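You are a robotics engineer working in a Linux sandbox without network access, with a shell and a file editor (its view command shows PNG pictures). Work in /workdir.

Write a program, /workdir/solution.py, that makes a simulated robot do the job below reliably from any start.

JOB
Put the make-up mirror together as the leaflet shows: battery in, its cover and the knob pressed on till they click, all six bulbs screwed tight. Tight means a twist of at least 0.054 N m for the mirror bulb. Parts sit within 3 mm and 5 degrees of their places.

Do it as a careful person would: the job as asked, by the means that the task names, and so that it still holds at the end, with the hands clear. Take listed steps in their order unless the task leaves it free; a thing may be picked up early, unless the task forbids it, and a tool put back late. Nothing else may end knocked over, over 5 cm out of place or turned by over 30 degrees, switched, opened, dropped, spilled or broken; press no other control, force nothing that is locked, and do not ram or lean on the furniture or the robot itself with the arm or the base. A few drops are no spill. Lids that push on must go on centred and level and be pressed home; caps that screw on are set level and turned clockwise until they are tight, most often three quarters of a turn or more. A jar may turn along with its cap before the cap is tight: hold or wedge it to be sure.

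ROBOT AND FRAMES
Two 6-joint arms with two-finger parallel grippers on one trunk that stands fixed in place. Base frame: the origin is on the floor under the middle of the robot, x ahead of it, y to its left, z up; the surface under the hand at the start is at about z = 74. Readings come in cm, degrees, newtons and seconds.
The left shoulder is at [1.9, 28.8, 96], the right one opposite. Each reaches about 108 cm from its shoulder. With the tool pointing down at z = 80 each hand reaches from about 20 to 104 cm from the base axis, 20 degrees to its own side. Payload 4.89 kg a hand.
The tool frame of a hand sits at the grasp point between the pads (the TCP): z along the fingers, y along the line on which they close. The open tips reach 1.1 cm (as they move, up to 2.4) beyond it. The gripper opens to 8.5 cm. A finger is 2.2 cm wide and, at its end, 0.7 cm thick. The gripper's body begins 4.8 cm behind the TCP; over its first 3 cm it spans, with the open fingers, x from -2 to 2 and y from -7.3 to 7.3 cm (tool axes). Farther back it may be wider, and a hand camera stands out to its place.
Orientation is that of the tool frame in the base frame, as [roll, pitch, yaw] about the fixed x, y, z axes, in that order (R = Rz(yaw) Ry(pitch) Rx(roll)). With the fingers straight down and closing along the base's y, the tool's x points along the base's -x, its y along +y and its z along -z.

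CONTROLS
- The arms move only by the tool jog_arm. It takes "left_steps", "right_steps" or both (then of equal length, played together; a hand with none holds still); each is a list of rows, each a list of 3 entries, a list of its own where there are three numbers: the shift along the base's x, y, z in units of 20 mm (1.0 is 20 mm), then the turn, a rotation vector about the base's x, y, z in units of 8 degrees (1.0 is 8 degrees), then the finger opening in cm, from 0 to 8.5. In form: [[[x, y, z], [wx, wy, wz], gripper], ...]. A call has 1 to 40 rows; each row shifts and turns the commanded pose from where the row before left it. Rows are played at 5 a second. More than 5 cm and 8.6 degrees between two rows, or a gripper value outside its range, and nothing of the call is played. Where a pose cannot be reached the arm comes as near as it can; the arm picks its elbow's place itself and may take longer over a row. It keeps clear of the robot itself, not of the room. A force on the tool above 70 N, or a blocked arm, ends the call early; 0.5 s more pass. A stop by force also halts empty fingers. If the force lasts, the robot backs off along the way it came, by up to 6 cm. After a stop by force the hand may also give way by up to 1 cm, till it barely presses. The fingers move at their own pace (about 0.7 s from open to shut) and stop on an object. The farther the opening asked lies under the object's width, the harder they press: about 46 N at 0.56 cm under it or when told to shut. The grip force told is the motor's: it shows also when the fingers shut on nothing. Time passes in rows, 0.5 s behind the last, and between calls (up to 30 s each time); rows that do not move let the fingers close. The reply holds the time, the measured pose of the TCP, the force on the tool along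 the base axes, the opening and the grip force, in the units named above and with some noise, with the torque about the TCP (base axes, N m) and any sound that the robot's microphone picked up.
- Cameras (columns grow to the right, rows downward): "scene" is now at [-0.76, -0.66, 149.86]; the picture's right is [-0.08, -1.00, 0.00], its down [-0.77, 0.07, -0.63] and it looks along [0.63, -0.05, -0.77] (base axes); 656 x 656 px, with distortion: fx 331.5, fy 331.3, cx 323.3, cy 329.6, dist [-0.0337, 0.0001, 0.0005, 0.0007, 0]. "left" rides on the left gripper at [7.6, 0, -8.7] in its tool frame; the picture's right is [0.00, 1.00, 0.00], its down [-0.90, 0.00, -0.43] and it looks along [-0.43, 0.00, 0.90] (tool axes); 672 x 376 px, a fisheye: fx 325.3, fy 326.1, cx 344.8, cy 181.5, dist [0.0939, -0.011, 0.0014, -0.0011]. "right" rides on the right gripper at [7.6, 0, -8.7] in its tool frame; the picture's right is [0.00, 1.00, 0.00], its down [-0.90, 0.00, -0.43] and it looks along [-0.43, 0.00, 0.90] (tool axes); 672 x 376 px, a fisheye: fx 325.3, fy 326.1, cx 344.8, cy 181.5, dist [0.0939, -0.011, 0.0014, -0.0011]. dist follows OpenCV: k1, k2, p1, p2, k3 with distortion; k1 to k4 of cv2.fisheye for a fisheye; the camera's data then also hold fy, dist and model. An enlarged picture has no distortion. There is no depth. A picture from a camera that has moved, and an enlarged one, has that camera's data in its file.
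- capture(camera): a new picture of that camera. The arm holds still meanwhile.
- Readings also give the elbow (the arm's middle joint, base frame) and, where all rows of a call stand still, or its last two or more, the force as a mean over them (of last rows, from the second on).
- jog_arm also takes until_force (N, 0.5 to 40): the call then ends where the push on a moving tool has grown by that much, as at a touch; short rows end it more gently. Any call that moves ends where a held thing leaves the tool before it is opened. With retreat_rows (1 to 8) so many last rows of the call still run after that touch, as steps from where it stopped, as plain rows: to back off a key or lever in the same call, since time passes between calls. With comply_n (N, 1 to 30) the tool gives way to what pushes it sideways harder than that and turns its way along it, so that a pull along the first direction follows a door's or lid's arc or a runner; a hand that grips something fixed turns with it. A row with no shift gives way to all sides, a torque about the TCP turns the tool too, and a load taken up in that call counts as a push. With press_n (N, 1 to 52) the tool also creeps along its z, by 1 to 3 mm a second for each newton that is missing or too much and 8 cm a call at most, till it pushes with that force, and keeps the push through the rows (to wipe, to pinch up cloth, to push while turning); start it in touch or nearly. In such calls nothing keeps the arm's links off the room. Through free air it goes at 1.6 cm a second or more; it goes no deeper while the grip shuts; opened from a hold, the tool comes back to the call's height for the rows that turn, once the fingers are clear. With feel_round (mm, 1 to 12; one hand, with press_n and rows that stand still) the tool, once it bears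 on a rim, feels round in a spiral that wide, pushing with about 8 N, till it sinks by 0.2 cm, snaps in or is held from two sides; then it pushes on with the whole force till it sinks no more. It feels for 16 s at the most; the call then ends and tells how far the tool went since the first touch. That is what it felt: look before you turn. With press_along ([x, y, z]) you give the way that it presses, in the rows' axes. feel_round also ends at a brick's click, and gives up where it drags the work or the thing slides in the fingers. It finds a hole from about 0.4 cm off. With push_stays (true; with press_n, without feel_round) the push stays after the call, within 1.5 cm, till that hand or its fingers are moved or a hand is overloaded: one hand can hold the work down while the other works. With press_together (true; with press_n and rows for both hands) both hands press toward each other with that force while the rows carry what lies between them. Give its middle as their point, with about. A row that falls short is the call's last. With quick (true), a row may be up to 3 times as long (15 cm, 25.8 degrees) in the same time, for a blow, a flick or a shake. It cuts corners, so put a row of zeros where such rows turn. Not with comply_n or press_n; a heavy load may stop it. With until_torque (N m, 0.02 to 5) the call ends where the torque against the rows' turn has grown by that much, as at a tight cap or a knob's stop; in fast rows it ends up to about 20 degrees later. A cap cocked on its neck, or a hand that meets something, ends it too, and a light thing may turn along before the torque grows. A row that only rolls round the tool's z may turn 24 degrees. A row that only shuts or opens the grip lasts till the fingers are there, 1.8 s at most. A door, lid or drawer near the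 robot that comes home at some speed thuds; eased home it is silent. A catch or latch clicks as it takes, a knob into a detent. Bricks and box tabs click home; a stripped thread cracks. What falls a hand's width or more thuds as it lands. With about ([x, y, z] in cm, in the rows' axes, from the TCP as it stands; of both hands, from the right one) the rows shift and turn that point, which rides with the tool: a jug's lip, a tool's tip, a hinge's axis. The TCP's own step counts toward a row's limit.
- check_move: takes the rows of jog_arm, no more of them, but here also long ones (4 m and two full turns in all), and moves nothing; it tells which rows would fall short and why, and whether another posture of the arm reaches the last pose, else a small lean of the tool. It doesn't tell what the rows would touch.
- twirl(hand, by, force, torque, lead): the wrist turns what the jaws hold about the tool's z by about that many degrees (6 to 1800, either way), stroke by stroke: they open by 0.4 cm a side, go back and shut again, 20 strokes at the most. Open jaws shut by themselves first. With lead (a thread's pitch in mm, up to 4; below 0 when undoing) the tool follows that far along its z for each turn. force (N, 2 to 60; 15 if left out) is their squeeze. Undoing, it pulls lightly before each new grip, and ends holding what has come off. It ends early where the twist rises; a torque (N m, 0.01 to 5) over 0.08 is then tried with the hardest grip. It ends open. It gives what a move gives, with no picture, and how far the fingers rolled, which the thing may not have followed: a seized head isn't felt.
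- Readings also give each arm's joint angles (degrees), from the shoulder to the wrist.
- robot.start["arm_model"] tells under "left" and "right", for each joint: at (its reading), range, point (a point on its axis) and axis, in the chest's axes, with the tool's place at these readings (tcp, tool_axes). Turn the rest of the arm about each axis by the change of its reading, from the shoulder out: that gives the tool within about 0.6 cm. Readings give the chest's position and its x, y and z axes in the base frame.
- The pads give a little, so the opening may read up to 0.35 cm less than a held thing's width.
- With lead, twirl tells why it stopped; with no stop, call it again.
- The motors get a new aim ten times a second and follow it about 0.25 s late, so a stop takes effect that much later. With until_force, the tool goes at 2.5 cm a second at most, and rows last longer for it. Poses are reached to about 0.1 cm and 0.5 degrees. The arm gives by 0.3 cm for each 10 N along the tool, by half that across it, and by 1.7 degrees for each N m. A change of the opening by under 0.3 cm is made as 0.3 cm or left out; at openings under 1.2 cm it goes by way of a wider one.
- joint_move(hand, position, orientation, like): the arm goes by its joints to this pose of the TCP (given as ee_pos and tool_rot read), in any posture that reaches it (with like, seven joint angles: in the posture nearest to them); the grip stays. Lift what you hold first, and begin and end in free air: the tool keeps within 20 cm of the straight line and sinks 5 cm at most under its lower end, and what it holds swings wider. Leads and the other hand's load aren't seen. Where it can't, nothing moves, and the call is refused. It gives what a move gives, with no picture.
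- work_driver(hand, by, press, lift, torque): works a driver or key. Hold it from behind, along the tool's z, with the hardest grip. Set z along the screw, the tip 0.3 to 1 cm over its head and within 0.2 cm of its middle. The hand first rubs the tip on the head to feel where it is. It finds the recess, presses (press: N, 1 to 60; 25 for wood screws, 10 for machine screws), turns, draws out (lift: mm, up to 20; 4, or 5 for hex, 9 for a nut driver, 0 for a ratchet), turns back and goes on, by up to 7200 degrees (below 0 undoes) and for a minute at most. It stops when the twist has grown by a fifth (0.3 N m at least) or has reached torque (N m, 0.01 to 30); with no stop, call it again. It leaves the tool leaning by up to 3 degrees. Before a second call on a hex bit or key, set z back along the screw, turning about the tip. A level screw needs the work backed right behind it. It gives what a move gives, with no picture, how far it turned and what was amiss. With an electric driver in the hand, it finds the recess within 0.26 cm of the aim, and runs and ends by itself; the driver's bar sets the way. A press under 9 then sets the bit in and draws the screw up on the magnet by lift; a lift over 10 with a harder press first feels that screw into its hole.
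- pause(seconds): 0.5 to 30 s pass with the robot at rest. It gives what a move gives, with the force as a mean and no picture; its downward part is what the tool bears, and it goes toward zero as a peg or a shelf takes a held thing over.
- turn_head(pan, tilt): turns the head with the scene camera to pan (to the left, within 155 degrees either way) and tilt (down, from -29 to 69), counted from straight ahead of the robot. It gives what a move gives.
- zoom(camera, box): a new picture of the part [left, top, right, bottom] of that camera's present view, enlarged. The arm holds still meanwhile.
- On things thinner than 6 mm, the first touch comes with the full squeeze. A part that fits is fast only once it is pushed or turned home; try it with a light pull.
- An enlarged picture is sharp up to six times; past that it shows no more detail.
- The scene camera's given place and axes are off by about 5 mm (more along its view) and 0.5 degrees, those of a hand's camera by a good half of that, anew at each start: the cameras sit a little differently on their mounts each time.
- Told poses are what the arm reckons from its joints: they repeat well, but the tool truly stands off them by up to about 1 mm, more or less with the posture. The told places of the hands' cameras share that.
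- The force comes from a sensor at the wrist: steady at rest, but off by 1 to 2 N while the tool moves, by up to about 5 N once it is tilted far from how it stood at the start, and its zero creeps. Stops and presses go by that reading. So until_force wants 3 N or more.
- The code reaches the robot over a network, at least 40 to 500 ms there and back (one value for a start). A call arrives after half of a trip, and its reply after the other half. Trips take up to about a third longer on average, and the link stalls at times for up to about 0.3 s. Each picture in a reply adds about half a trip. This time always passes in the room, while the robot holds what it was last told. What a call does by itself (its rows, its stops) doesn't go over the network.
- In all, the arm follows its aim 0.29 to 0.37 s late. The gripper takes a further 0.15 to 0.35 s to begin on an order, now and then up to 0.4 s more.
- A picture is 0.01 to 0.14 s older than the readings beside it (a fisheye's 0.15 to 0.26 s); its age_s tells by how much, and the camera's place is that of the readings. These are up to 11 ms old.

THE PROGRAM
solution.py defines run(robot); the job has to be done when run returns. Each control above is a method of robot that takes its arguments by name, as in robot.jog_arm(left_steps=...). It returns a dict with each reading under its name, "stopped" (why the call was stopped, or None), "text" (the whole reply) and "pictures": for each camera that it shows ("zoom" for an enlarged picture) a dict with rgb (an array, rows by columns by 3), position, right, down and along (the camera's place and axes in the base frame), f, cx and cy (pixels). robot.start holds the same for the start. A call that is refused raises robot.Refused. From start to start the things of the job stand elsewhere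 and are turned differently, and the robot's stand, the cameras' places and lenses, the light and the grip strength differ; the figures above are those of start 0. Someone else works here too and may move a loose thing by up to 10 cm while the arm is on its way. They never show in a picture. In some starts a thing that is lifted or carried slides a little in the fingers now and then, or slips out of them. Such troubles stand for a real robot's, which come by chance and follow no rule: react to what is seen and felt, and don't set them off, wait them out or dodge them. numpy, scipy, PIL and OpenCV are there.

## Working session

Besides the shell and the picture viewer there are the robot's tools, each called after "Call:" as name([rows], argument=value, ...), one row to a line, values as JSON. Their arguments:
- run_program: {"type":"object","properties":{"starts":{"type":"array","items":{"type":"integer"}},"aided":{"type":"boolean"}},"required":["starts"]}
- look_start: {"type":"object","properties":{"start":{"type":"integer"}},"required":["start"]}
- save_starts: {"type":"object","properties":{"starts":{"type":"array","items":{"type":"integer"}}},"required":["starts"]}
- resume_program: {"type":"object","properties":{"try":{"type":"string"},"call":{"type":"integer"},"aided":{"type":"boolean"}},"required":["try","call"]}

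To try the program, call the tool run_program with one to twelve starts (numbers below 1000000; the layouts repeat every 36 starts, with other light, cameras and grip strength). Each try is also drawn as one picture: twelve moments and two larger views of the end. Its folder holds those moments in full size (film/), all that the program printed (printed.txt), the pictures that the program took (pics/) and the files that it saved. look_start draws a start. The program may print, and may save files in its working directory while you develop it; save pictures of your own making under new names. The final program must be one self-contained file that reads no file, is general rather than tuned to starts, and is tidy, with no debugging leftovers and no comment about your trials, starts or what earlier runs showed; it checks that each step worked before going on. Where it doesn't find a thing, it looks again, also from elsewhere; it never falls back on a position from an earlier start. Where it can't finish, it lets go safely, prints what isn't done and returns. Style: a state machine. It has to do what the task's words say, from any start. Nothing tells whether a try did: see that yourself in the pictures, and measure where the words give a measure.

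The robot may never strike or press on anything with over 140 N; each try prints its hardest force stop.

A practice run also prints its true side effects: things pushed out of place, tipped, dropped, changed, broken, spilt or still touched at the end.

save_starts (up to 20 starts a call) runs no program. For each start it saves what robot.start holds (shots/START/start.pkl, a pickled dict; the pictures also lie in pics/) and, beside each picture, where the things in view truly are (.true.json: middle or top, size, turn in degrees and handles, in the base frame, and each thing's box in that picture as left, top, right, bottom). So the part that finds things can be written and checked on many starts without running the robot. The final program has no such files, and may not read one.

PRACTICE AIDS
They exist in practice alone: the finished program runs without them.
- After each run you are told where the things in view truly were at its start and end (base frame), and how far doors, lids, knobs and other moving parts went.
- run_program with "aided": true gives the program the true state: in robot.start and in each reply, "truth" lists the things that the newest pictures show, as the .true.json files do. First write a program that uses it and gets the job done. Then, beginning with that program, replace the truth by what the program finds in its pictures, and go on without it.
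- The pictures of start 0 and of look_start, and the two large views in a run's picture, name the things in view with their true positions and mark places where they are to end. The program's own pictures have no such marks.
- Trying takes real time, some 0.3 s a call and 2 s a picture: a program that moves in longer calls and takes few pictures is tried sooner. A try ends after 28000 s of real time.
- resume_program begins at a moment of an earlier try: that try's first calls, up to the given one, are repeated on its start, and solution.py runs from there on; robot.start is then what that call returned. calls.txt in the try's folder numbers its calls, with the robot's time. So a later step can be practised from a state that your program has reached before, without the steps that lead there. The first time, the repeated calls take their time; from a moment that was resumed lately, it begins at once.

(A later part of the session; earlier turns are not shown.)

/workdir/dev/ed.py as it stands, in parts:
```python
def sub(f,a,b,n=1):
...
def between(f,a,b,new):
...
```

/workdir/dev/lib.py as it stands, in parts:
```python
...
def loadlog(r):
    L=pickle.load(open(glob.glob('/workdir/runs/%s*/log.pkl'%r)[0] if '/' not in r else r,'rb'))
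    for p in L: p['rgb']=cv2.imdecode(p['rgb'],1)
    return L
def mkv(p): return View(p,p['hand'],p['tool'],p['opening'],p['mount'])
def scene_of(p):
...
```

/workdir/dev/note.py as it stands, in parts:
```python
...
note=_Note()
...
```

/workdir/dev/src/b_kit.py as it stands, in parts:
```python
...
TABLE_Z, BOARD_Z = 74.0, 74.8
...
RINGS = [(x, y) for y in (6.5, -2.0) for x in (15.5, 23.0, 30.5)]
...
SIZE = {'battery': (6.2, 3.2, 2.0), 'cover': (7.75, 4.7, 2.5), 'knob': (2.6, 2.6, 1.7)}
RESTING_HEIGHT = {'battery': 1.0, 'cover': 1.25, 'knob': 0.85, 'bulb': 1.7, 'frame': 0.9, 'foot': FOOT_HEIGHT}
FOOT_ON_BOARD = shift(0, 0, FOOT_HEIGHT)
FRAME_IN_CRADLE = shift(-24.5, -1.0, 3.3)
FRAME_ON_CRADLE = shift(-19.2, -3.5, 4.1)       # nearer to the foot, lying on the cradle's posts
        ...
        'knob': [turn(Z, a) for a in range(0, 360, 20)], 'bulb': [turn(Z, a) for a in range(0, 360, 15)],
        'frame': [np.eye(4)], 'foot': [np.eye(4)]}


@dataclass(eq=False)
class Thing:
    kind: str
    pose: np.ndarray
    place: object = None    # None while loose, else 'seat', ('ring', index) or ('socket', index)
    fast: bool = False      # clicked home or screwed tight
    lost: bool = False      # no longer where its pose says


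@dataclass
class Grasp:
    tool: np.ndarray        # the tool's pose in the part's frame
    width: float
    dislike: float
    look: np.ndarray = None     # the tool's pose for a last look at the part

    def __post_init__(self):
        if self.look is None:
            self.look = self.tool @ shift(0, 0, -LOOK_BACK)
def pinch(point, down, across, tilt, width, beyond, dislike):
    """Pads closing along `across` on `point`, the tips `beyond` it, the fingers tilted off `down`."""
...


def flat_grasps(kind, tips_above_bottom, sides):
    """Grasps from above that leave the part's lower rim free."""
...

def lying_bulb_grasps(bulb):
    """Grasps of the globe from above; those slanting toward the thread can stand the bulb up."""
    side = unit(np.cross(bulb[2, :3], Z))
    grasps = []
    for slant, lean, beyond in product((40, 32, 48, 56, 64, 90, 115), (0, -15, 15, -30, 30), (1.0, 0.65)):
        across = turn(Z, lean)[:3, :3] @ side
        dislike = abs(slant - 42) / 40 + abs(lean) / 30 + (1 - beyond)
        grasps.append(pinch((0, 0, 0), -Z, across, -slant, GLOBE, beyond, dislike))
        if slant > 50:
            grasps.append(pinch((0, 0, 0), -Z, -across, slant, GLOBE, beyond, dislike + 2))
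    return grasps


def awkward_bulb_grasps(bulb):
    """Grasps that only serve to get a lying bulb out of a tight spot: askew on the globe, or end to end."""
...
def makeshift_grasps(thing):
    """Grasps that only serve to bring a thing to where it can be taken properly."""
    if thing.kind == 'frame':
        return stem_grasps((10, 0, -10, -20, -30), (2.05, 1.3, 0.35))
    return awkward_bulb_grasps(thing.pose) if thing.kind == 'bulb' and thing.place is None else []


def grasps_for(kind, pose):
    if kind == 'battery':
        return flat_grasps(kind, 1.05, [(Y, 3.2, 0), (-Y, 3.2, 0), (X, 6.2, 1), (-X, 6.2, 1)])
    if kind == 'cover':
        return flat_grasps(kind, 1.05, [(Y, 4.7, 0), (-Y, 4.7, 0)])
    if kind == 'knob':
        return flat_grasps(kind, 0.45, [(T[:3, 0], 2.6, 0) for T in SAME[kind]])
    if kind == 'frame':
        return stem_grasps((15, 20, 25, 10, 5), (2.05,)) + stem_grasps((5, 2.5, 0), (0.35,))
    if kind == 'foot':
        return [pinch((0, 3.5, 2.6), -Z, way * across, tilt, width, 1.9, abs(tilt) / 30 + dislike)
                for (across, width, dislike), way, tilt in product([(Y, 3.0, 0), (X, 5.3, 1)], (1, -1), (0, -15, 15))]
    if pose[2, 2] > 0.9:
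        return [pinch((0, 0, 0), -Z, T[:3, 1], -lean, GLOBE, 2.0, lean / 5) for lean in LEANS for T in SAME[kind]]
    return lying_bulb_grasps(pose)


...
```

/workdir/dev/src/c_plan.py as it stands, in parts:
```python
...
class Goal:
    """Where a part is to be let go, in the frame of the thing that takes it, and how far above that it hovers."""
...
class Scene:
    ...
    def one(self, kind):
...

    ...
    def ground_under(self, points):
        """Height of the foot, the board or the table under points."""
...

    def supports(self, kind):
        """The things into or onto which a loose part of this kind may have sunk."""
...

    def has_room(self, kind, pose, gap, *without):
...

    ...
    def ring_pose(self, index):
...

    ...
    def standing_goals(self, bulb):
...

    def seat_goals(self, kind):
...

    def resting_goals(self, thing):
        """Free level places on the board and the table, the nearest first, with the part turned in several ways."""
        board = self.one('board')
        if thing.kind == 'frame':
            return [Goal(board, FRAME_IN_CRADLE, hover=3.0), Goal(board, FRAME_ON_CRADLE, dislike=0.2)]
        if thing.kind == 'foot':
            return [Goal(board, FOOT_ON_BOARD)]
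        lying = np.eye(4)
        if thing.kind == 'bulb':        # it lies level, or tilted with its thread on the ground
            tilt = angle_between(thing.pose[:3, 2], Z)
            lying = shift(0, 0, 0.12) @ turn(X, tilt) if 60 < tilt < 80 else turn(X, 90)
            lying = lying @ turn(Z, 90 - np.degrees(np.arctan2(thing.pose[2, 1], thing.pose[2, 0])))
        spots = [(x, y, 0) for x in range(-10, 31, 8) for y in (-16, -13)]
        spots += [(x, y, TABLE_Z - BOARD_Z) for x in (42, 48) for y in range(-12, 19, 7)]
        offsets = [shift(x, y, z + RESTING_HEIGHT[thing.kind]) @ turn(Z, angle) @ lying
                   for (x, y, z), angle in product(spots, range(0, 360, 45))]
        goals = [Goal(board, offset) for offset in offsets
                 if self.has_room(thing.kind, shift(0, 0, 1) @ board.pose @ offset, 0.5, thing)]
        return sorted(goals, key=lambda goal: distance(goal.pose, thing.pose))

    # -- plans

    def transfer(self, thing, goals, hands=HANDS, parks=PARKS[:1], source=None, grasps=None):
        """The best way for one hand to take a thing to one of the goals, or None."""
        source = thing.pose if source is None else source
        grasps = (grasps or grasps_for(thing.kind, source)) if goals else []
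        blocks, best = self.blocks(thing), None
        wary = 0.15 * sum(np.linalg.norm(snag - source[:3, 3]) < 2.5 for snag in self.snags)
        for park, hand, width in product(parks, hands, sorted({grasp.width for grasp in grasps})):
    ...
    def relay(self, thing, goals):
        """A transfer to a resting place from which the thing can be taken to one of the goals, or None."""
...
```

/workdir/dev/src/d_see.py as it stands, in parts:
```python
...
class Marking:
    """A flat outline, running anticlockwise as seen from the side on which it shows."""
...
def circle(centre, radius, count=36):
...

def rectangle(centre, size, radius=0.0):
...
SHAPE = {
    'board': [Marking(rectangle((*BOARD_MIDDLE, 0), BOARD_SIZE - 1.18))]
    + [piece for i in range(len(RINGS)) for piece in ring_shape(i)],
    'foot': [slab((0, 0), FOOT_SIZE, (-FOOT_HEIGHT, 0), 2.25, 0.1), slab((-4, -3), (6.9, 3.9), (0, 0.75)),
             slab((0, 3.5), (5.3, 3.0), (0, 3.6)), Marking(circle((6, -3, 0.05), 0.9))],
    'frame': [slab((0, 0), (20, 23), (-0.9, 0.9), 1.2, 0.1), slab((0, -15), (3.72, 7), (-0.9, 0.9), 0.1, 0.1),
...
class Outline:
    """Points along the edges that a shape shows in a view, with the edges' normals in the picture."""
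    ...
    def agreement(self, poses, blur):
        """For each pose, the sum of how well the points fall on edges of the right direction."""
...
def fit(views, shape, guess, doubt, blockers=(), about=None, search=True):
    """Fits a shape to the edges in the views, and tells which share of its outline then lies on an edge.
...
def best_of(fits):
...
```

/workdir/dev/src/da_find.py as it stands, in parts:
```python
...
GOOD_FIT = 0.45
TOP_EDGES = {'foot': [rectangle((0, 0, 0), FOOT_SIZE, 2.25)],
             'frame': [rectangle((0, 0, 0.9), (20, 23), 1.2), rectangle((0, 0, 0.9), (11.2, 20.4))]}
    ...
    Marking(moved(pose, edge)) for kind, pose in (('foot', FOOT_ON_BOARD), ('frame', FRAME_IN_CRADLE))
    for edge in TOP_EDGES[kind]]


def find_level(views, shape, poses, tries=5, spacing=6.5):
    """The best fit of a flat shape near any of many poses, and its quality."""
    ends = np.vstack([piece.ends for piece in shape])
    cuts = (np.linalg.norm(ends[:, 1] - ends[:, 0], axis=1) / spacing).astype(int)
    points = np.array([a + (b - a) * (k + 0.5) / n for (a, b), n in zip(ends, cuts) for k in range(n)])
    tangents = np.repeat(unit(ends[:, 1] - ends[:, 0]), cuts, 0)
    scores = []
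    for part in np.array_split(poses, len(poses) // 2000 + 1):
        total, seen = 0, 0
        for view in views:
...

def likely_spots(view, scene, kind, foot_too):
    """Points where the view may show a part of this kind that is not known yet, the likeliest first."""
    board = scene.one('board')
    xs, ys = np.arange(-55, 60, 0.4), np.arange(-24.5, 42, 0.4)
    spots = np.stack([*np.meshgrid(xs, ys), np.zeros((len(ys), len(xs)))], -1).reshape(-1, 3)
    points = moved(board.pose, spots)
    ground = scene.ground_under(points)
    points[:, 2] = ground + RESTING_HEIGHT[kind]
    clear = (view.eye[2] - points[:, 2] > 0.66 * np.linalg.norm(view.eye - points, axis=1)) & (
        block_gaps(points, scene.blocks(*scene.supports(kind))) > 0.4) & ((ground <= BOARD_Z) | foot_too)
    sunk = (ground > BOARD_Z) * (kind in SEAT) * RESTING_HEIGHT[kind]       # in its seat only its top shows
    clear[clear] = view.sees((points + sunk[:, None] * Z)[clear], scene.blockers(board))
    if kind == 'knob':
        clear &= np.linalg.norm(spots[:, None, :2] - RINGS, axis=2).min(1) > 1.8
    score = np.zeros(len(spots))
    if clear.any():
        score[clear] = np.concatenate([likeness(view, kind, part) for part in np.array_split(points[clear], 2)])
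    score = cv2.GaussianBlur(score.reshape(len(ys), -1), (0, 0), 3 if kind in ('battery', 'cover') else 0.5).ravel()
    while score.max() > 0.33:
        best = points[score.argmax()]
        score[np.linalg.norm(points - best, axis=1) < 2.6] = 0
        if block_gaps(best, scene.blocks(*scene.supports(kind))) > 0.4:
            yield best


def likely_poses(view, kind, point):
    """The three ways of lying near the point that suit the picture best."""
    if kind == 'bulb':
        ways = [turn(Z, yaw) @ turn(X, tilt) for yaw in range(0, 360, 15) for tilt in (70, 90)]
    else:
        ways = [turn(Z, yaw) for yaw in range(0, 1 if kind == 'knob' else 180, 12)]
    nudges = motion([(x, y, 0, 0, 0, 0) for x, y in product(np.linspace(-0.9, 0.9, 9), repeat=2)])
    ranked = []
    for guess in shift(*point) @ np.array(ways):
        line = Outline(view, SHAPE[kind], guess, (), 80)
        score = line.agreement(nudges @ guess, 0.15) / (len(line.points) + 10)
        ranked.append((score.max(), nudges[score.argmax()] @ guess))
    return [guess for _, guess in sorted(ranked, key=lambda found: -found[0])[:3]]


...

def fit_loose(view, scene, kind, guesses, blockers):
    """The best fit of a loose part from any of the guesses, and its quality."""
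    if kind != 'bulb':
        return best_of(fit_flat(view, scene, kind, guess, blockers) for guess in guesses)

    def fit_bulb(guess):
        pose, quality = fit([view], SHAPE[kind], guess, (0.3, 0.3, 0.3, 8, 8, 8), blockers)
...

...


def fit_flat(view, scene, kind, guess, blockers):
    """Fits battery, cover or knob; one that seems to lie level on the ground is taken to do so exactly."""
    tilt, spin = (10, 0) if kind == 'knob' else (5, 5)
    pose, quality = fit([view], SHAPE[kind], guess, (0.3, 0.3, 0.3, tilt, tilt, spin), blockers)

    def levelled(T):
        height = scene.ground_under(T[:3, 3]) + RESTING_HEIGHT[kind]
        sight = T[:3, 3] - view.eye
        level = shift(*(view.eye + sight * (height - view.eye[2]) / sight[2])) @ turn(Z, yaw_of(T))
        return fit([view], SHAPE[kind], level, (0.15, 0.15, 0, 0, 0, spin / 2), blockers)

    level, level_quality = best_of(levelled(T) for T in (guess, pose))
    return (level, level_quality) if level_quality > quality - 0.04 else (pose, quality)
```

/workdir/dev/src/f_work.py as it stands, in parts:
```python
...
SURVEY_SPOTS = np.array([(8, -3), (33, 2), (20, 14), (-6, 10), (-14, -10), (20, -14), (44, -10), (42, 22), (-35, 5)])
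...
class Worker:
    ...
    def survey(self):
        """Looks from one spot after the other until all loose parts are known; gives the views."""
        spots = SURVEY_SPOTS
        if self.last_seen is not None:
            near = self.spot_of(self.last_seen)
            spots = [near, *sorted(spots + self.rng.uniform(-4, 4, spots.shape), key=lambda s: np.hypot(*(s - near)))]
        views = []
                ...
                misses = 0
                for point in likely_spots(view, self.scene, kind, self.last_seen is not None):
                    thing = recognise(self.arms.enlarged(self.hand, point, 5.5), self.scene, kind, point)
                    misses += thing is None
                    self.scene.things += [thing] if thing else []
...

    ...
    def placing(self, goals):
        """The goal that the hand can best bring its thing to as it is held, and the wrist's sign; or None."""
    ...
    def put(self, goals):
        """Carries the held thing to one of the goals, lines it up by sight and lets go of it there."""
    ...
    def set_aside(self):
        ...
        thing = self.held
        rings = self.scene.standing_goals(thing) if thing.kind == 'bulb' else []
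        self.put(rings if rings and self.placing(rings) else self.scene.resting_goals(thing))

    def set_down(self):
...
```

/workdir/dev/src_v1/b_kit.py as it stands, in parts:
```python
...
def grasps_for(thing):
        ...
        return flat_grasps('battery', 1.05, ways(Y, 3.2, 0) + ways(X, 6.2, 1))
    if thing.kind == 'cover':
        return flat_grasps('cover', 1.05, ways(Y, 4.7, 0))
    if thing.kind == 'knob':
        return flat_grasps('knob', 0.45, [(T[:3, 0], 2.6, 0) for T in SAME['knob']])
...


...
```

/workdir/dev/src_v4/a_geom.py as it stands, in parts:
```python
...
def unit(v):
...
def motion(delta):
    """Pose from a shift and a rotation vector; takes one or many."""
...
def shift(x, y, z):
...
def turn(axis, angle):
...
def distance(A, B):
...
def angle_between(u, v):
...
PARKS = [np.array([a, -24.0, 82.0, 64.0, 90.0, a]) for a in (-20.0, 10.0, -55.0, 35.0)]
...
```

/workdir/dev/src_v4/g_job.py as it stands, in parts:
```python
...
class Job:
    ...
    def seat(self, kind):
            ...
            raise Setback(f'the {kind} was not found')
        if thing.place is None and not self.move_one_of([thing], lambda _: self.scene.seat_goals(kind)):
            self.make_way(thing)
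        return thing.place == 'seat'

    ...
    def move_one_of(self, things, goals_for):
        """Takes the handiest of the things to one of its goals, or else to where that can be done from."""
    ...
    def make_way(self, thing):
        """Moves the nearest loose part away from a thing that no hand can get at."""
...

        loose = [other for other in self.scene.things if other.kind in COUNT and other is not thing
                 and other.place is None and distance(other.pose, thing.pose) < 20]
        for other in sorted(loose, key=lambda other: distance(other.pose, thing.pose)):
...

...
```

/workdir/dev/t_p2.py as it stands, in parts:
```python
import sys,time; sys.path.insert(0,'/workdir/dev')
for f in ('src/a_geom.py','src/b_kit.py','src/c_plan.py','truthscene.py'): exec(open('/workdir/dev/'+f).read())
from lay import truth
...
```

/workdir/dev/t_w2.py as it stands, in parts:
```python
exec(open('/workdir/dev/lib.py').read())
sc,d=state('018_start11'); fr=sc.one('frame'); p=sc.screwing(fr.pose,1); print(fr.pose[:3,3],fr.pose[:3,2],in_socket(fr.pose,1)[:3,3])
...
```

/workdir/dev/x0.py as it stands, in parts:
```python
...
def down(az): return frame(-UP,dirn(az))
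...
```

View /workdir/v1.png

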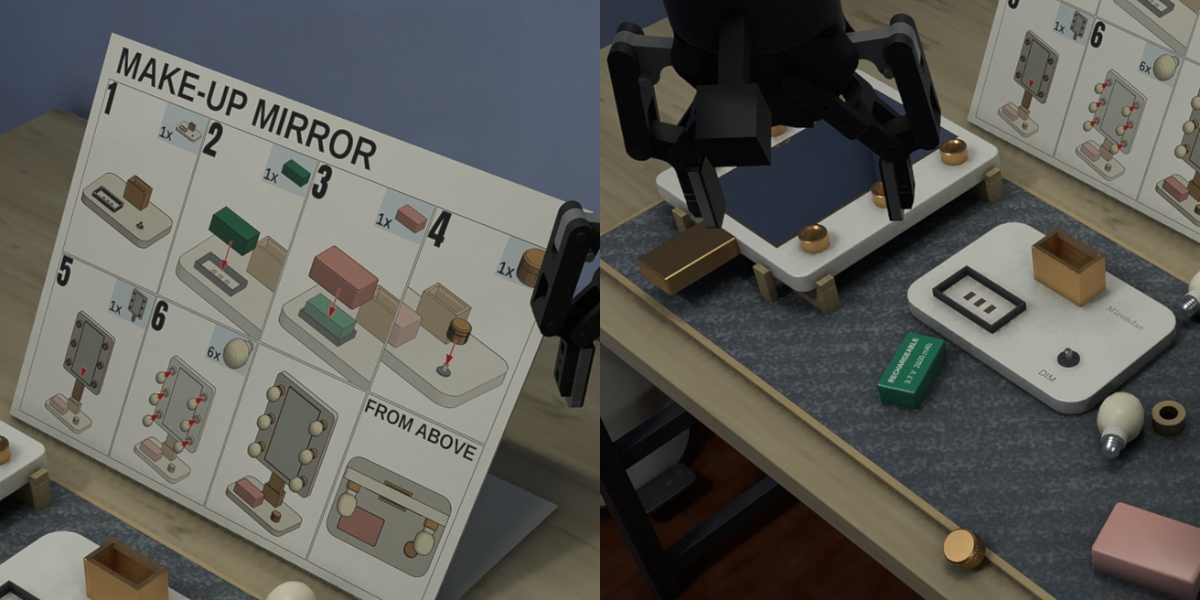

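```bash
cd /workdir; sed -n 1,110p dev/src/a_geom.py; cat dev/ed.py; cat > /tmp/t33.py <<'E'
exec(open('/workdir/dev/lib.py').read())
import re
R={}
for r in sorted(glob.glob('/workdir/runs/028_*')):
    L=loadlog(r+'/log.pkl')
    for i,p in enumerate(L):
        m=re.match(r'(recognise|again) (cover|knob) ([\d.]+).*err \[([^\]]*)\] tilt (\d+)/(\d+)',p['tag'])
        if not m or float(m[3])<0.45: continue
        if np.abs(np.array(m[4].split(),float)).max()>0.7 or int(m[6])>12: continue
        kind=m[2]; T=p['items'][0][1]; v=mkv(p); t=int(m[5])
        out=[]
        for s in ((0.3,0.35,0.4,0.45,0.5) if kind=='knob' else (0.3,0.4,0.5,0.6,0.7,0.8,0.9)):
            mk_=Marking(circle((0,0,0.85),s)) if kind=='knob' else Marking(rectangle((0,0,1.25),np.subtract(SIZE['cover'][:2],s)))
            o=Outline(v,[mk_],T,(),100)
            out.append(o.agreement(T[None],0.04)[0]/(len(o.points)+5))
        R.setdefault((kind,m[1],'down' if t>150 else 'up' if t<30 else 'side'),[]).append(out)
for k,v in sorted(R.items()):
    v=np.array(v); print(k,len(v),'min',v.min(0),'max',v.max(0))
E
python /tmp/t33.py
```

```text
"""Puts the make-up mirror together: battery, cover, knob, frame and six bulbs.

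Lengths are in cm, angles in degrees, poses are 4 x 4 matrices in the base frame.
"""
from copy import deepcopy
from dataclasses import dataclass, replace
from itertools import product

import cv2
import numpy as np
from scipy.sparse.csgraph import dijkstra
from scipy.spatial import ConvexHull
from scipy.spatial.transform import Rotation

HANDS = ('left', 'right')
OTHER = {'left': 'right', 'right': 'left'}
X, Y, Z = np.eye(3)


# ---------------------------------------------------------------- poses

def unit(v):
    v = np.asarray(v, float)
    return v / np.maximum(np.linalg.norm(v, axis=-1, keepdims=True), 1e-12)


def motion(delta):
    """Pose from a shift and a rotation vector; takes one or many."""
    delta = np.asarray(delta, float)
    T = np.zeros(delta.shape[:-1] + (4, 4))
    T[..., :3, :3] = Rotation.from_rotvec(delta[..., 3:], degrees=True).as_matrix()
    T[..., :3, 3] = delta[..., :3]
    T[..., 3, 3] = 1
    return T


def shift(x, y, z):
    return motion([x, y, z, 0, 0, 0])


def turn(axis, angle):
    return motion(np.r_[0, 0, 0, np.multiply(axis, angle)])


def pose_of(point, z_axis, x_hint):
    z = unit(z_axis)
    x = unit(x_hint - z * np.dot(x_hint, z))
    T = shift(*point)
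    T[:3, :3] = np.c_[x, np.cross(z, x), z]
    return T


def inverse(T):
    return np.linalg.inv(T)


def moved(T, points):
    """Points given in the frame T, in the frame that T is given in."""
    return np.asarray(points, float) @ np.swapaxes(T[..., :3, :3], -1, -2) + (
        T[:3, 3] if T.ndim == 2 else T[..., None, :3, 3])


def step_between(A, B):
    """Shift and rotation vector, along the base axes, that lead from A to B."""
    spin = Rotation.from_matrix(B[..., :3, :3] @ np.swapaxes(A[..., :3, :3], -1, -2))
    return np.concatenate([B[..., :3, 3] - A[..., :3, 3], spin.as_rotvec(degrees=True)], -1)


def stepped(T, step):
    out = motion(step) @ shift(*-T[:3, 3]) @ T
    out[..., :3, 3] += T[:3, 3]
    return out


def distance(A, B):
    return float(np.linalg.norm(A[:3, 3] - B[:3, 3]))


def angle_between(u, v):
    return float(np.degrees(np.arccos(np.clip(unit(u) @ unit(v), -1, 1))))


def yaw_of(T):
    return float(np.degrees(np.arctan2(T[1, 0], T[0, 0])))


# ---------------------------------------------------------------- the arms

SIDE = {'left': -1.0, 'right': 1.0}
SHOULDER = {'left': np.array([6.0, 42.0, 96.0]), 'right': np.array([6.0, -42.0, 96.0])}
UPPER_ARM, FOREARM, WRIST_OFFSET, WRIST_LINK, TOOL_LENGTH = 42.5, 39.2, 13.4, 10.0, 24.2
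# The joints' ranges, less a margin at their ends and at the stretched elbow.
WORK_RANGE = np.array([[-130, 130], [-85, 106], [9, 157.5], [-60, 267], [-153, 153], [-168, 168]], float)
PLANNED_BEND = 14.0     # the least that plans leave of the elbow's bend, since things may lie a little farther off
PARKS = [np.array([a, -24.0, 82.0, 64.0, 90.0, a]) for a in (-20.0, 10.0, -55.0, 35.0)]


def arm_axes(hand, swing):
    """Directions along and across the plane in which the arm folds."""
    zero = np.zeros_like(swing)
    return (np.stack([np.cos(swing), SIDE[hand] * np.sin(swing), zero], -1),
            np.stack([-np.sin(swing), SIDE[hand] * np.cos(swing), zero], -1))


def in_plane(ahead, pitch):
    return np.sin(pitch)[:, None] * ahead + np.cos(pitch)[:, None] * Z


def forward(hand, q):
    """Tool poses for rows of joint angles, and the two ends of each of the arm's links."""
def sub(f,a,b,n=1):
    p='/workdir/dev/src/'+f; s=open(p).read(); assert s.count(a)>=1,(f,a); assert n==0 or s.count(a)==n,(f,a,s.count(a)); open(p,'w').write(s.replace(a,b))
def between(f,a,b,new):
    p='/workdir/dev/src/'+f; s=open(p).read(); i=s.index(a); j=len(s) if b is None else s.index(b,i); open(p,'w').write(s[:i]+new+s[j:])
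('cover', 'again', 'down') 16 min [0.41 0.46 0.59 0.66 0.49 0.34 0.29] max [0.46 0.58 0.71 0.74 0.56 0.4  0.35]
('cover', 'again', 'side') 1 min [0.15 0.06 0.05 0.03 0.02 0.01 0.  ] max [0.15 0.06 0.05 0.03 0.02 0.01 0.  ]
('cover', 'again', 'up') 20 min [ 0.25  0.09  0.02  0.   -0.01 -0.01 -0.02] max [0.54 0.34 0.11 0.04 0.03 0.02 0.01]
('cover', 'recognise', 'down') 4 min [0.39 0.39 0.65 0.65 0.51 0.29 0.18] max [0.5  0.46 0.67 0.75 0.66 0.6  0.34]
('cover', 'recognise', 'side') 2 min [ 0.2   0.05  0.01 -0.   -0.   -0.01 -0.01] max [0.23 0.06 0.01 0.   0.   0.01 0.  ]
('cover', 'recognise', 'up') 24 min [ 0.22  0.04  0.01  0.    0.   -0.   -0.  ] max [0.45 0.23 0.16 0.17 0.18 0.11 0.15]
('knob', 'again', 'down') 3 min [0.63 0.39 0.18 0.46 0.41] max [0.67 0.55 0.41 0.52 0.56]
('knob', 'again', 'up') 211 min [-0.19 -0.17 -0.15 -0.13 -0.14] max [0.08 0.13 0.17 0.19 0.18]
('knob', 'recognise', 'down') 2 min [0.16 0.3  0.74 0.86 0.84] max [0.4  0.55 0.76 0.9  0.89]
('knob', 'recognise', 'side') 1 min [0.12 0.04 0.1  0.2  0.29] max [0.12 0.04 0.1  0.2  0.29]
('knob', 'recognise', 'up') 13 min [-0.   -0.01 -0.02 -0.05 -0.09] max [0.01 0.   0.   0.   0.  ]
```

```bash
cd /workdir; cp -r dev/src dev/src_v5; cat > /tmp/e40.py <<'E'
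exec(open('/workdir/dev/ed.py').read())
# kit
sub('b_kit.py',"""        'frame': [np.eye(4)], 'foot': [np.eye(4)]}
""","""        'frame': [np.eye(4)], 'foot': [np.eye(4)]}
QUARTER_TURNS = [turn(axis, angle) for axis in (X, Y) for angle in (90, -90)]
""")
sub('b_kit.py',"""    lost: bool = False      # no longer where its pose says
""","""    lost: bool = False      # no longer where its pose says


def lying(kind, way):
    \"\"\"Pose over the ground of battery, cover or knob when turned that way.\"\"\"
    return shift(0, 0, np.abs(way[2, :3]) @ SIZE[kind] / 2) @ way


def tumbled(kind, pose):
    \"\"\"Whether battery, cover or knob lies on its side or upside down.\"\"\"
    return kind in SIZE and pose[2, 2] < 0.7
""")
sub('b_kit.py',"""def lying_bulb_grasps(bulb):""","""def tumbled_grasps(kind, pose):
    \"\"\"Slanting grasps, from which the hand can give a part a quarter turn about the line of its pads.\"\"\"
    up, grasps = pose[2, :3], []
    for axis, way, slant, higher in product((0, 1), (1, -1), (-65, -55, -45, 25, 35, 45, 0), (0.2, 0.5, 0.8)):
        across = np.eye(3)[axis]
        if abs(across @ up) < 0.5:
            grasps.append(pinch(higher * up, unit(across * (across @ up) - up), way * across, slant, SIZE[kind][axis],
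                                0.6, higher + SIZE[kind][axis] / 4))
    return grasps


def lying_bulb_grasps(bulb):""")
sub('b_kit.py',"""    return awkward_bulb_grasps(thing.pose) if""","""    if thing.kind == 'cover':
        return flat_grasps('cover', 1.5, [(way * axis, SIZE['cover'] @ axis, 0) for way in (1, -1) for axis in (X, Y)])
    return awkward_bulb_grasps(thing.pose) if""")
sub('b_kit.py',"""def grasps_for(kind, pose):
""","""def grasps_for(kind, pose):
    if tumbled(kind, pose):
        return tumbled_grasps(kind, pose)
""")
# plan
between('c_plan.py',"    def resting_goals(self, thing):","    # -- plans",'''    def resting_goals(self, thing, ways=None):
        """Free level places on the board and the table, the nearest first, with the part headed in all directions.

        Battery, cover and knob lie there in any of the given ways, by default upright.
        """
        board = self.one('board')
        if thing.kind == 'frame':
            return [Goal(board, FRAME_IN_CRADLE, hover=3.0), Goal(board, FRAME_ON_CRADLE, dislike=0.2)]
        if thing.kind == 'foot':
            return [Goal(board, FOOT_ON_BOARD)]
        if thing.kind == 'bulb':        # it lies level, or tilted with its thread on the ground
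            tilt = angle_between(thing.pose[:3, 2], Z)
            rest = shift(0, 0, 0.12) @ turn(X, tilt) if 60 < tilt < 80 else turn(X, 90)
            rests = [shift(0, 0, RESTING_HEIGHT['bulb']) @ rest
                     @ turn(Z, 90 - np.degrees(np.arctan2(thing.pose[2, 1], thing.pose[2, 0])))]
        else:
            rests = [lying(thing.kind, way) for way in ways or [np.eye(4)]]
        spots = [(x, y, 0) for x in range(-10, 31, 8) for y in (-16, -13)]
        spots += [(x, y, TABLE_Z - BOARD_Z) for x in (42, 48) for y in range(-12, 19, 7)]
        offsets = [shift(*spot) @ turn(Z, angle) @ rest for spot, angle, rest in product(spots, range(0, 360, 45), rests)]
        goals = [Goal(board, offset) for offset in offsets
                 if self.has_room(thing.kind, shift(0, 0, 1) @ board.pose @ offset, 0.5, thing)]
        return sorted(goals, key=lambda goal: distance(goal.pose, thing.pose))

    def righting_goals(self, thing):
        """Resting places at which a tumbled part is a quarter turn nearer to upright."""
        ways = QUARTER_TURNS if thing.pose[2, 2] < -0.7 else None
        return self.resting_goals(thing, ways)[:128]

''')
# finding
between('da_find.py',"def likely_poses(view, kind, point):","def fit_loose(",'''def likely_poses(view, kind, point, ways):
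    """The three poses near the point that suit the picture best, for these ways of lying over the ground."""
    nudges = motion([(x, y, 0, 0, 0, 0) for x, y in product(np.linspace(-0.9, 0.9, 9), repeat=2)])
    ranked = []
    for way in ways:
        guess = on_sight_line(view, point, point[2] - RESTING_HEIGHT[kind] + way[2, 3], way)
        line = Outline(view, SHAPE[kind], guess, (), 80)
        score = line.agreement(nudges @ guess, 0.15) / (len(line.points) + 10)
        ranked.append((score.max(), nudges[score.argmax()] @ guess))
    return [guess for _, guess in sorted(ranked, key=lambda found: -found[0])[:3]]


def on_sight_line(view, point, height, way):
    """The pose, turned that way, that shows where the point does but lies at another height."""
    pose, sight = way.copy(), point - view.eye
    pose[:3, 3] = view.eye + sight * (height - view.eye[2]) / sight[2]
    return pose


def recognise(view, scene, kind, point, fallen):
    """The part of this kind that the view shows near the point, or None; one that has `fallen` may lie any way."""
    blockers = scene.blockers()
    for index in range(len(RINGS)) if kind == 'bulb' else ():
        standing = scene.ring_pose(index)
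        if np.linalg.norm(np.cross(standing[:3, 3] - point, unit(point - view.eye))) < 1.0:
            pose, quality = fit([view], SHAPE[kind], standing, (0.15, 0.15, 0.05, 1, 1, 0), blockers)
            if quality > 0.55 and distance(pose, standing) < 0.45:
                return Thing(kind, standing, ('ring', index))
    pose, quality = fit_loose(view, scene, kind, likely_poses(view, kind, point, USUAL_WAYS[kind]), blockers)
    if fallen and kind in SIZE and quality < 0.75:
        odd, odd_quality = fit_loose(view, scene, kind, likely_poses(view, kind, point, ODD_WAYS[kind]), blockers)
        if odd_quality > max(quality, GOOD_FIT) + 0.05:
            pose, quality = odd, odd_quality
    note('recognise', kind, round(quality, 2), pose, view=view, items=[(kind, pose)])  # DEV
    needed = GOOD_FIT + 0.15 * (scene.ground_under(pose[:3, 3]) > BOARD_Z)      # the foot has edges of its own
    good = quality > needed and scene.has_room(kind, pose, -0.9, *scene.supports(kind))
    return Thing(kind, pose) if good else None


''')
between('da_find.py',"def fit_flat(",None,'''def fit_flat(view, scene, kind, guess, blockers):
    """Fits battery, cover or knob; one that seems to lie with a face on the ground is taken to do so exactly."""
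    tilt, spin = (10, 0) if kind == 'knob' and abs(guess[2, 2]) > 0.7 else (5, 5)
    pose, quality = fit([view], SHAPE[kind], guess, (0.3, 0.3, 0.3, tilt, tilt, spin), blockers)

    def levelled(T):
        up = max(np.vstack([T[:3, :3].T, -T[:3, :3].T]), key=lambda axis: axis[2])
        way = turn(unit(np.cross(up, Z)), angle_between(up, Z)) @ shift(*-T[:3, 3]) @ T
        level = on_sight_line(view, T[:3, 3], scene.ground_under(T[:3, 3]) + lying(kind, way)[2, 3], way)
        return fit([view], SHAPE[kind], level, (0.15, 0.15, 0, 0, 0, spin / 2), blockers)

    level, level_quality = best_of(levelled(T) for T in (guess, pose))
    if level_quality > quality - 0.04:
        pose, quality = level, level_quality
    return right_way_up(view, kind, pose, blockers), quality


def right_way_up(view, kind, pose, blockers):
    """The pose, turned over if the picture shows the part's hollow side where it should not, or the reverse."""
    if kind not in HOLLOW or abs(pose[2, 2]) < 0.7:
        return pose
    upright = pose if pose[2, 2] > 0 else pose @ turn(X, 180)
    line = Outline(view, HOLLOW[kind], upright, blockers, 100)
    hollow = line.agreement(upright[None], 0.04)[0] / (len(line.points) + 5)
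    return upright @ turn(X, 180) if hollow > (0.35 if pose[2, 2] > 0 else 0.2) else upright
''')
sub('da_find.py',"""    for edge in TOP_EDGES[kind]]
""","""    for edge in TOP_EDGES[kind]]
HEADINGS = [turn(Z, yaw) for yaw in range(0, 180, 12)]
USUAL_WAYS = {'bulb': [shift(0, 0, RESTING_HEIGHT['bulb']) @ turn(Z, yaw) @ turn(X, tilt)
                       for yaw in range(0, 360, 15) for tilt in (70, 90)],
              'knob': [lying('knob', np.eye(4))],
              **{kind: [lying(kind, T) for T in HEADINGS] for kind in ('battery', 'cover')}}
ODD_WAYS = {kind: [lying(kind, T @ turn(*way)) for T in HEADINGS for way in ways] for kind, ways in (
    ('knob', [(X, 90)]), ('battery', [(X, 90), (X, 25), (X, -25)]),
    ('cover', [(X, 90), (Y, 90), (X, 25), (X, -25), (Y, 20), (Y, -20)]))}
# The edge of the opening that a part shows on top when it lies upside down.
HOLLOW = {'cover': [Marking(rectangle((0, 0, 1.25), (7.17, 4.12)))], 'knob': [Marking(circle((0, 0, 0.85), 0.48))]}
""")
sub('da_find.py',"def likely_spots(view, scene, kind, foot_too):","def likely_spots(view, scene, kind, fallen):")
sub('da_find.py',"((ground <= BOARD_Z) | foot_too)","((ground <= BOARD_Z) | fallen)")
sub('f_work.py',"""        spots = SURVEY_SPOTS
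        if self.last_seen is not None:
""","""        spots, fallen = SURVEY_SPOTS, self.last_seen is not None
        if fallen:
""")
sub('f_work.py',"kind, self.last_seen is not None):","kind, fallen):")
sub('f_work.py',"self.scene, kind, point)\n","self.scene, kind, point, fallen)\n")
sub('f_work.py',"""        rings = self.scene.standing_goals(thing) if thing.kind == 'bulb' else []
        self.put(rings if rings and self.placing(rings) else self.scene.resting_goals(thing))
""","""        best = self.scene.standing_goals(thing) if thing.kind == 'bulb' else self.scene.resting_goals(thing)
        self.put(best if best and self.placing(best) else self.scene.resting_goals(thing, QUARTER_TURNS))
""")
sub('g_job.py',"""        if thing.place is None and not self.move_one_of([thing], lambda _: self.scene.seat_goals(kind)):
            self.make_way(thing)
""","""        goals_for = self.scene.righting_goals if tumbled(kind, thing.pose) else lambda _: self.scene.seat_goals(kind)
        if thing.place is None and not self.move_one_of([thing], goals_for):
            self.make_way(thing)
""")
sub('g_job.py',"distance(other.pose, thing.pose) < 20]","distance(other.pose, thing.pose) < (20 if other.kind == 'bulb' else 12)]")
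E
python /tmp/e40.py; dev/build.sh
cat > /tmp/t34.py <<'E'
exec(open('/workdir/dev/lib.py').read())
import re
ims=[]
for a in '72:22,25 75:58,61,63 78:30,32 85:32,34 83:23 87:26,29,32,35 91:27,30,33 89:29,31,34,37 73:36'.split():
    s,idx=a.split(':'); L=loadlog('028_start'+s)
    for i in map(int,idx.split(',')):
        p=L[i]; v=mkv(p); sc=scene_of(p); kind,T=p['items'][0]
        m=re.search(r'err \[([^\]]*)\] tilt (\d+)/',p['tag']); true=T[:3,3]-np.array(m[1].split(),float)
        # the point the zoom was aimed at
        c=v.camera; ray=c[:3,:3]@np.array([(p['rgb'].shape[1]/2-p['cx'])/p['f'],(p['rgb'].shape[0]/2-p['cy'])/p['f'],1])
        h=sc.ground_under(true)+RESTING_HEIGHT[kind]; pt=v.eye+ray*(h-v.eye[2])/ray[2]
        got=[]; note=lambda *a,**k: got.append(a)
        t0=time.time(); th=recognise(v,sc,kind,pt,True); dt=time.time()-t0
        q,P=got[-1][2:4]
        plan=None
        if th:
            sc.things.append(th); t0=time.time()
            goals=sc.righting_goals(th) if tumbled(kind,th.pose) else sc.seat_goals(kind)
            plan=sc.transfer(th,goals,parks=PARKS) or sc.relay(th,goals)
            plan=plan and (plan.hand,round(plan.cost,2),plan.grasp.width,plan.goal.place,round(plan.goal.pose[2,2],1),round(angle_between((th.pose@plan.grasp.tool)[:3,2],-Z)),round(time.time()-t0,1))
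        print(s,i,kind,q,bool(th),'err',P[:3,3]-true,'tilt',m[2],round(angle_between(P[:3,2],Z)),'%.1fs'%dt,plan)
E
python /tmp/t34.py
```

```text
2336 solution.py
72 22 cover 0.88 True err [-0.06  0.12  0.05] tilt 180 180 1.2s ('left', np.float64(1.72), 4.7, None, np.float64(0.0), 35, 0.8)
72 25 cover 0.9 True err [-0.05  0.1   0.05] tilt 180 180 1.2s ('left', np.float64(1.72), 4.7, None, np.float64(0.0), 35, 0.9)
75 58 knob 0.83 True err [-0.15  0.06  0.11] tilt 90 94 1.4s None
75 61 knob 0.84 True err [-0.14  0.06  0.  ] tilt 90 90 1.2s None
75 63 knob 0.77 True err [-0.12  0.14  0.  ] tilt 90 90 1.3s None
78 30 knob 0.75 True err [0.08 0.04 0.  ] tilt 90 90 1.3s None
78 32 knob 0.73 True err [ 0.11  0.04 -0.  ] tilt 90 90 1.3s None
85 32 knob 0.58 False err [-0.01  0.13  0.05] tilt 180 180 1.3s None
85 34 knob 0.65 True err [-0.04  0.12  0.05] tilt 180 180 1.2s ('left', np.float64(2.56), 2.6, None, np.float64(0.0), 45, 1.1)
83 23 cover 0.64 True err [-0.2   0.12 -0.34] tilt 27 13 2.2s ('left', np.float64(0.68), 4.7, 'seat', np.float64(1.0), 15, 0.0)
87 26 cover 0.77 True err [-0.17  0.09 -0.07] tilt 26 26 2.3s ('left', np.float64(1.27), np.float64(7.75), None, np.float64(1.0), 6, 0.3)
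87 29 cover 0.71 True err [-0.21  0.03 -0.2 ] tilt 26 25 2.2s ('left', np.float64(1.23), np.float64(7.75), None, np.float64(1.0), 6, 0.3)
87 32 cover 0.76 True err [-0.08  0.06 -0.15] tilt 26 26 2.2s ('left', np.float64(1.29), np.float64(7.75), None, np.float64(1.0), 6, 0.3)
87 35 cover 0.69 True err [-0.15  0.12 -0.11] tilt 26 27 2.6s ('left', np.float64(1.53), np.float64(7.75), None, np.float64(1.0), 4, 0.3)
91 27 cover 0.75 True err [-0.11 -0.03 -0.23] tilt 27 27 2.4s ('right', np.float64(1.26), np.float64(7.75), None, np.float64(1.0), 15, 0.4)
91 30 cover 0.72 True err [-0.16  0.03 -0.21] tilt 27 28 2.4s ('left', np.float64(1.63), np.float64(7.75), None, np.float64(1.0), 3, 0.3)
91 33 cover 0.73 True err [-0.16 -0.04 -0.12] tilt 27 26 2.2s ('right', np.float64(1.24), np.float64(7.75), None, np.float64(1.0), 14, 0.3)
89 29 knob 0.8 True err [ 0.03 -0.05  0.  ] tilt 90 90 1.3s None
89 31 knob 0.8 True err [ 0.01 -0.01  0.  ] tilt 90 90 1.3s None
89 34 knob 0.76 True err [ 0.05 -0.05 -0.  ] tilt 90 90 1.4s None
89 37 knob 0.78 True err [ 0.03 -0.06  0.  ] tilt 90 90 1.6s None
73 36 cover 0.66 True err [-0.05  0.17 -0.59] tilt 38 7 2.5s ('left', np.float64(2.4), 4.7, 'seat', np.float64(1.0), 15, 0.0)
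```

```bash
cd /workdir; cat > /tmp/e41.py <<'E'
exec(open('/workdir/dev/ed.py').read())
between('b_kit.py',"def tumbled_grasps(","def lying_bulb_grasps",'''def tumbled_grasps(kind, pose):
    """Slanting grasps, from which the hand can give a part a quarter turn about the line of its pads."""
    grasps = []
    for across, slant, higher, nearer in product((X, -X, Y, -Y), (-65, -55, 25, 35), (0, 0.5), (0, 0.5)):
        if abs(across @ pose[2, :3]) < 0.5:
            width, up = abs(across @ SIZE[kind]), unit(pose[2, :3] - across * (across @ pose[2, :3]))
            point = higher * up + nearer * np.sign(slant) * np.cross(across, up)
            grasps.append(pinch(point, -up, across, slant, width, 0.5, higher + nearer + width / 4))
    return grasps


''')
E
python /tmp/e41.py; sed -i 's/np.float64//' /tmp/t34.py; python /tmp/t34.py | sed 's/np.float64//g' | grep -v "^8[37]\|^91\|^73"
```

```text
72 22 cover 0.88 True err [-0.06  0.12  0.05] tilt 180 180 1.4s ('left', (1.64), (4.7), None, (0.0), 35, 0.9)
72 25 cover 0.9 True err [-0.05  0.1   0.05] tilt 180 180 1.4s ('left', (1.64), (4.7), None, (0.0), 35, 1.0)
75 58 knob 0.83 True err [-0.15  0.06  0.11] tilt 90 94 1.5s None
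75 61 knob 0.84 True err [-0.14  0.06  0.  ] tilt 90 90 1.5s None
75 63 knob 0.77 True err [-0.12  0.14  0.  ] tilt 90 90 1.4s None
78 30 knob 0.75 True err [0.08 0.04 0.  ] tilt 90 90 1.6s None
78 32 knob 0.73 True err [ 0.11  0.04 -0.  ] tilt 90 90 1.5s None
85 32 knob 0.58 False err [-0.01  0.13  0.05] tilt 180 180 1.5s None
85 34 knob 0.65 True err [-0.04  0.12  0.05] tilt 180 180 1.4s ('left', (3.25), (2.6), None, (0.0), 35, 0.8)
89 29 knob 0.8 True err [ 0.03 -0.05  0.  ] tilt 90 90 1.5s None
89 31 knob 0.8 True err [ 0.01 -0.01  0.  ] tilt 90 90 1.6s None
89 34 knob 0.76 True err [ 0.05 -0.05 -0.  ] tilt 90 90 1.5s None
89 37 knob 0.78 True err [ 0.03 -0.06  0.  ] tilt 90 90 1.6s None
```

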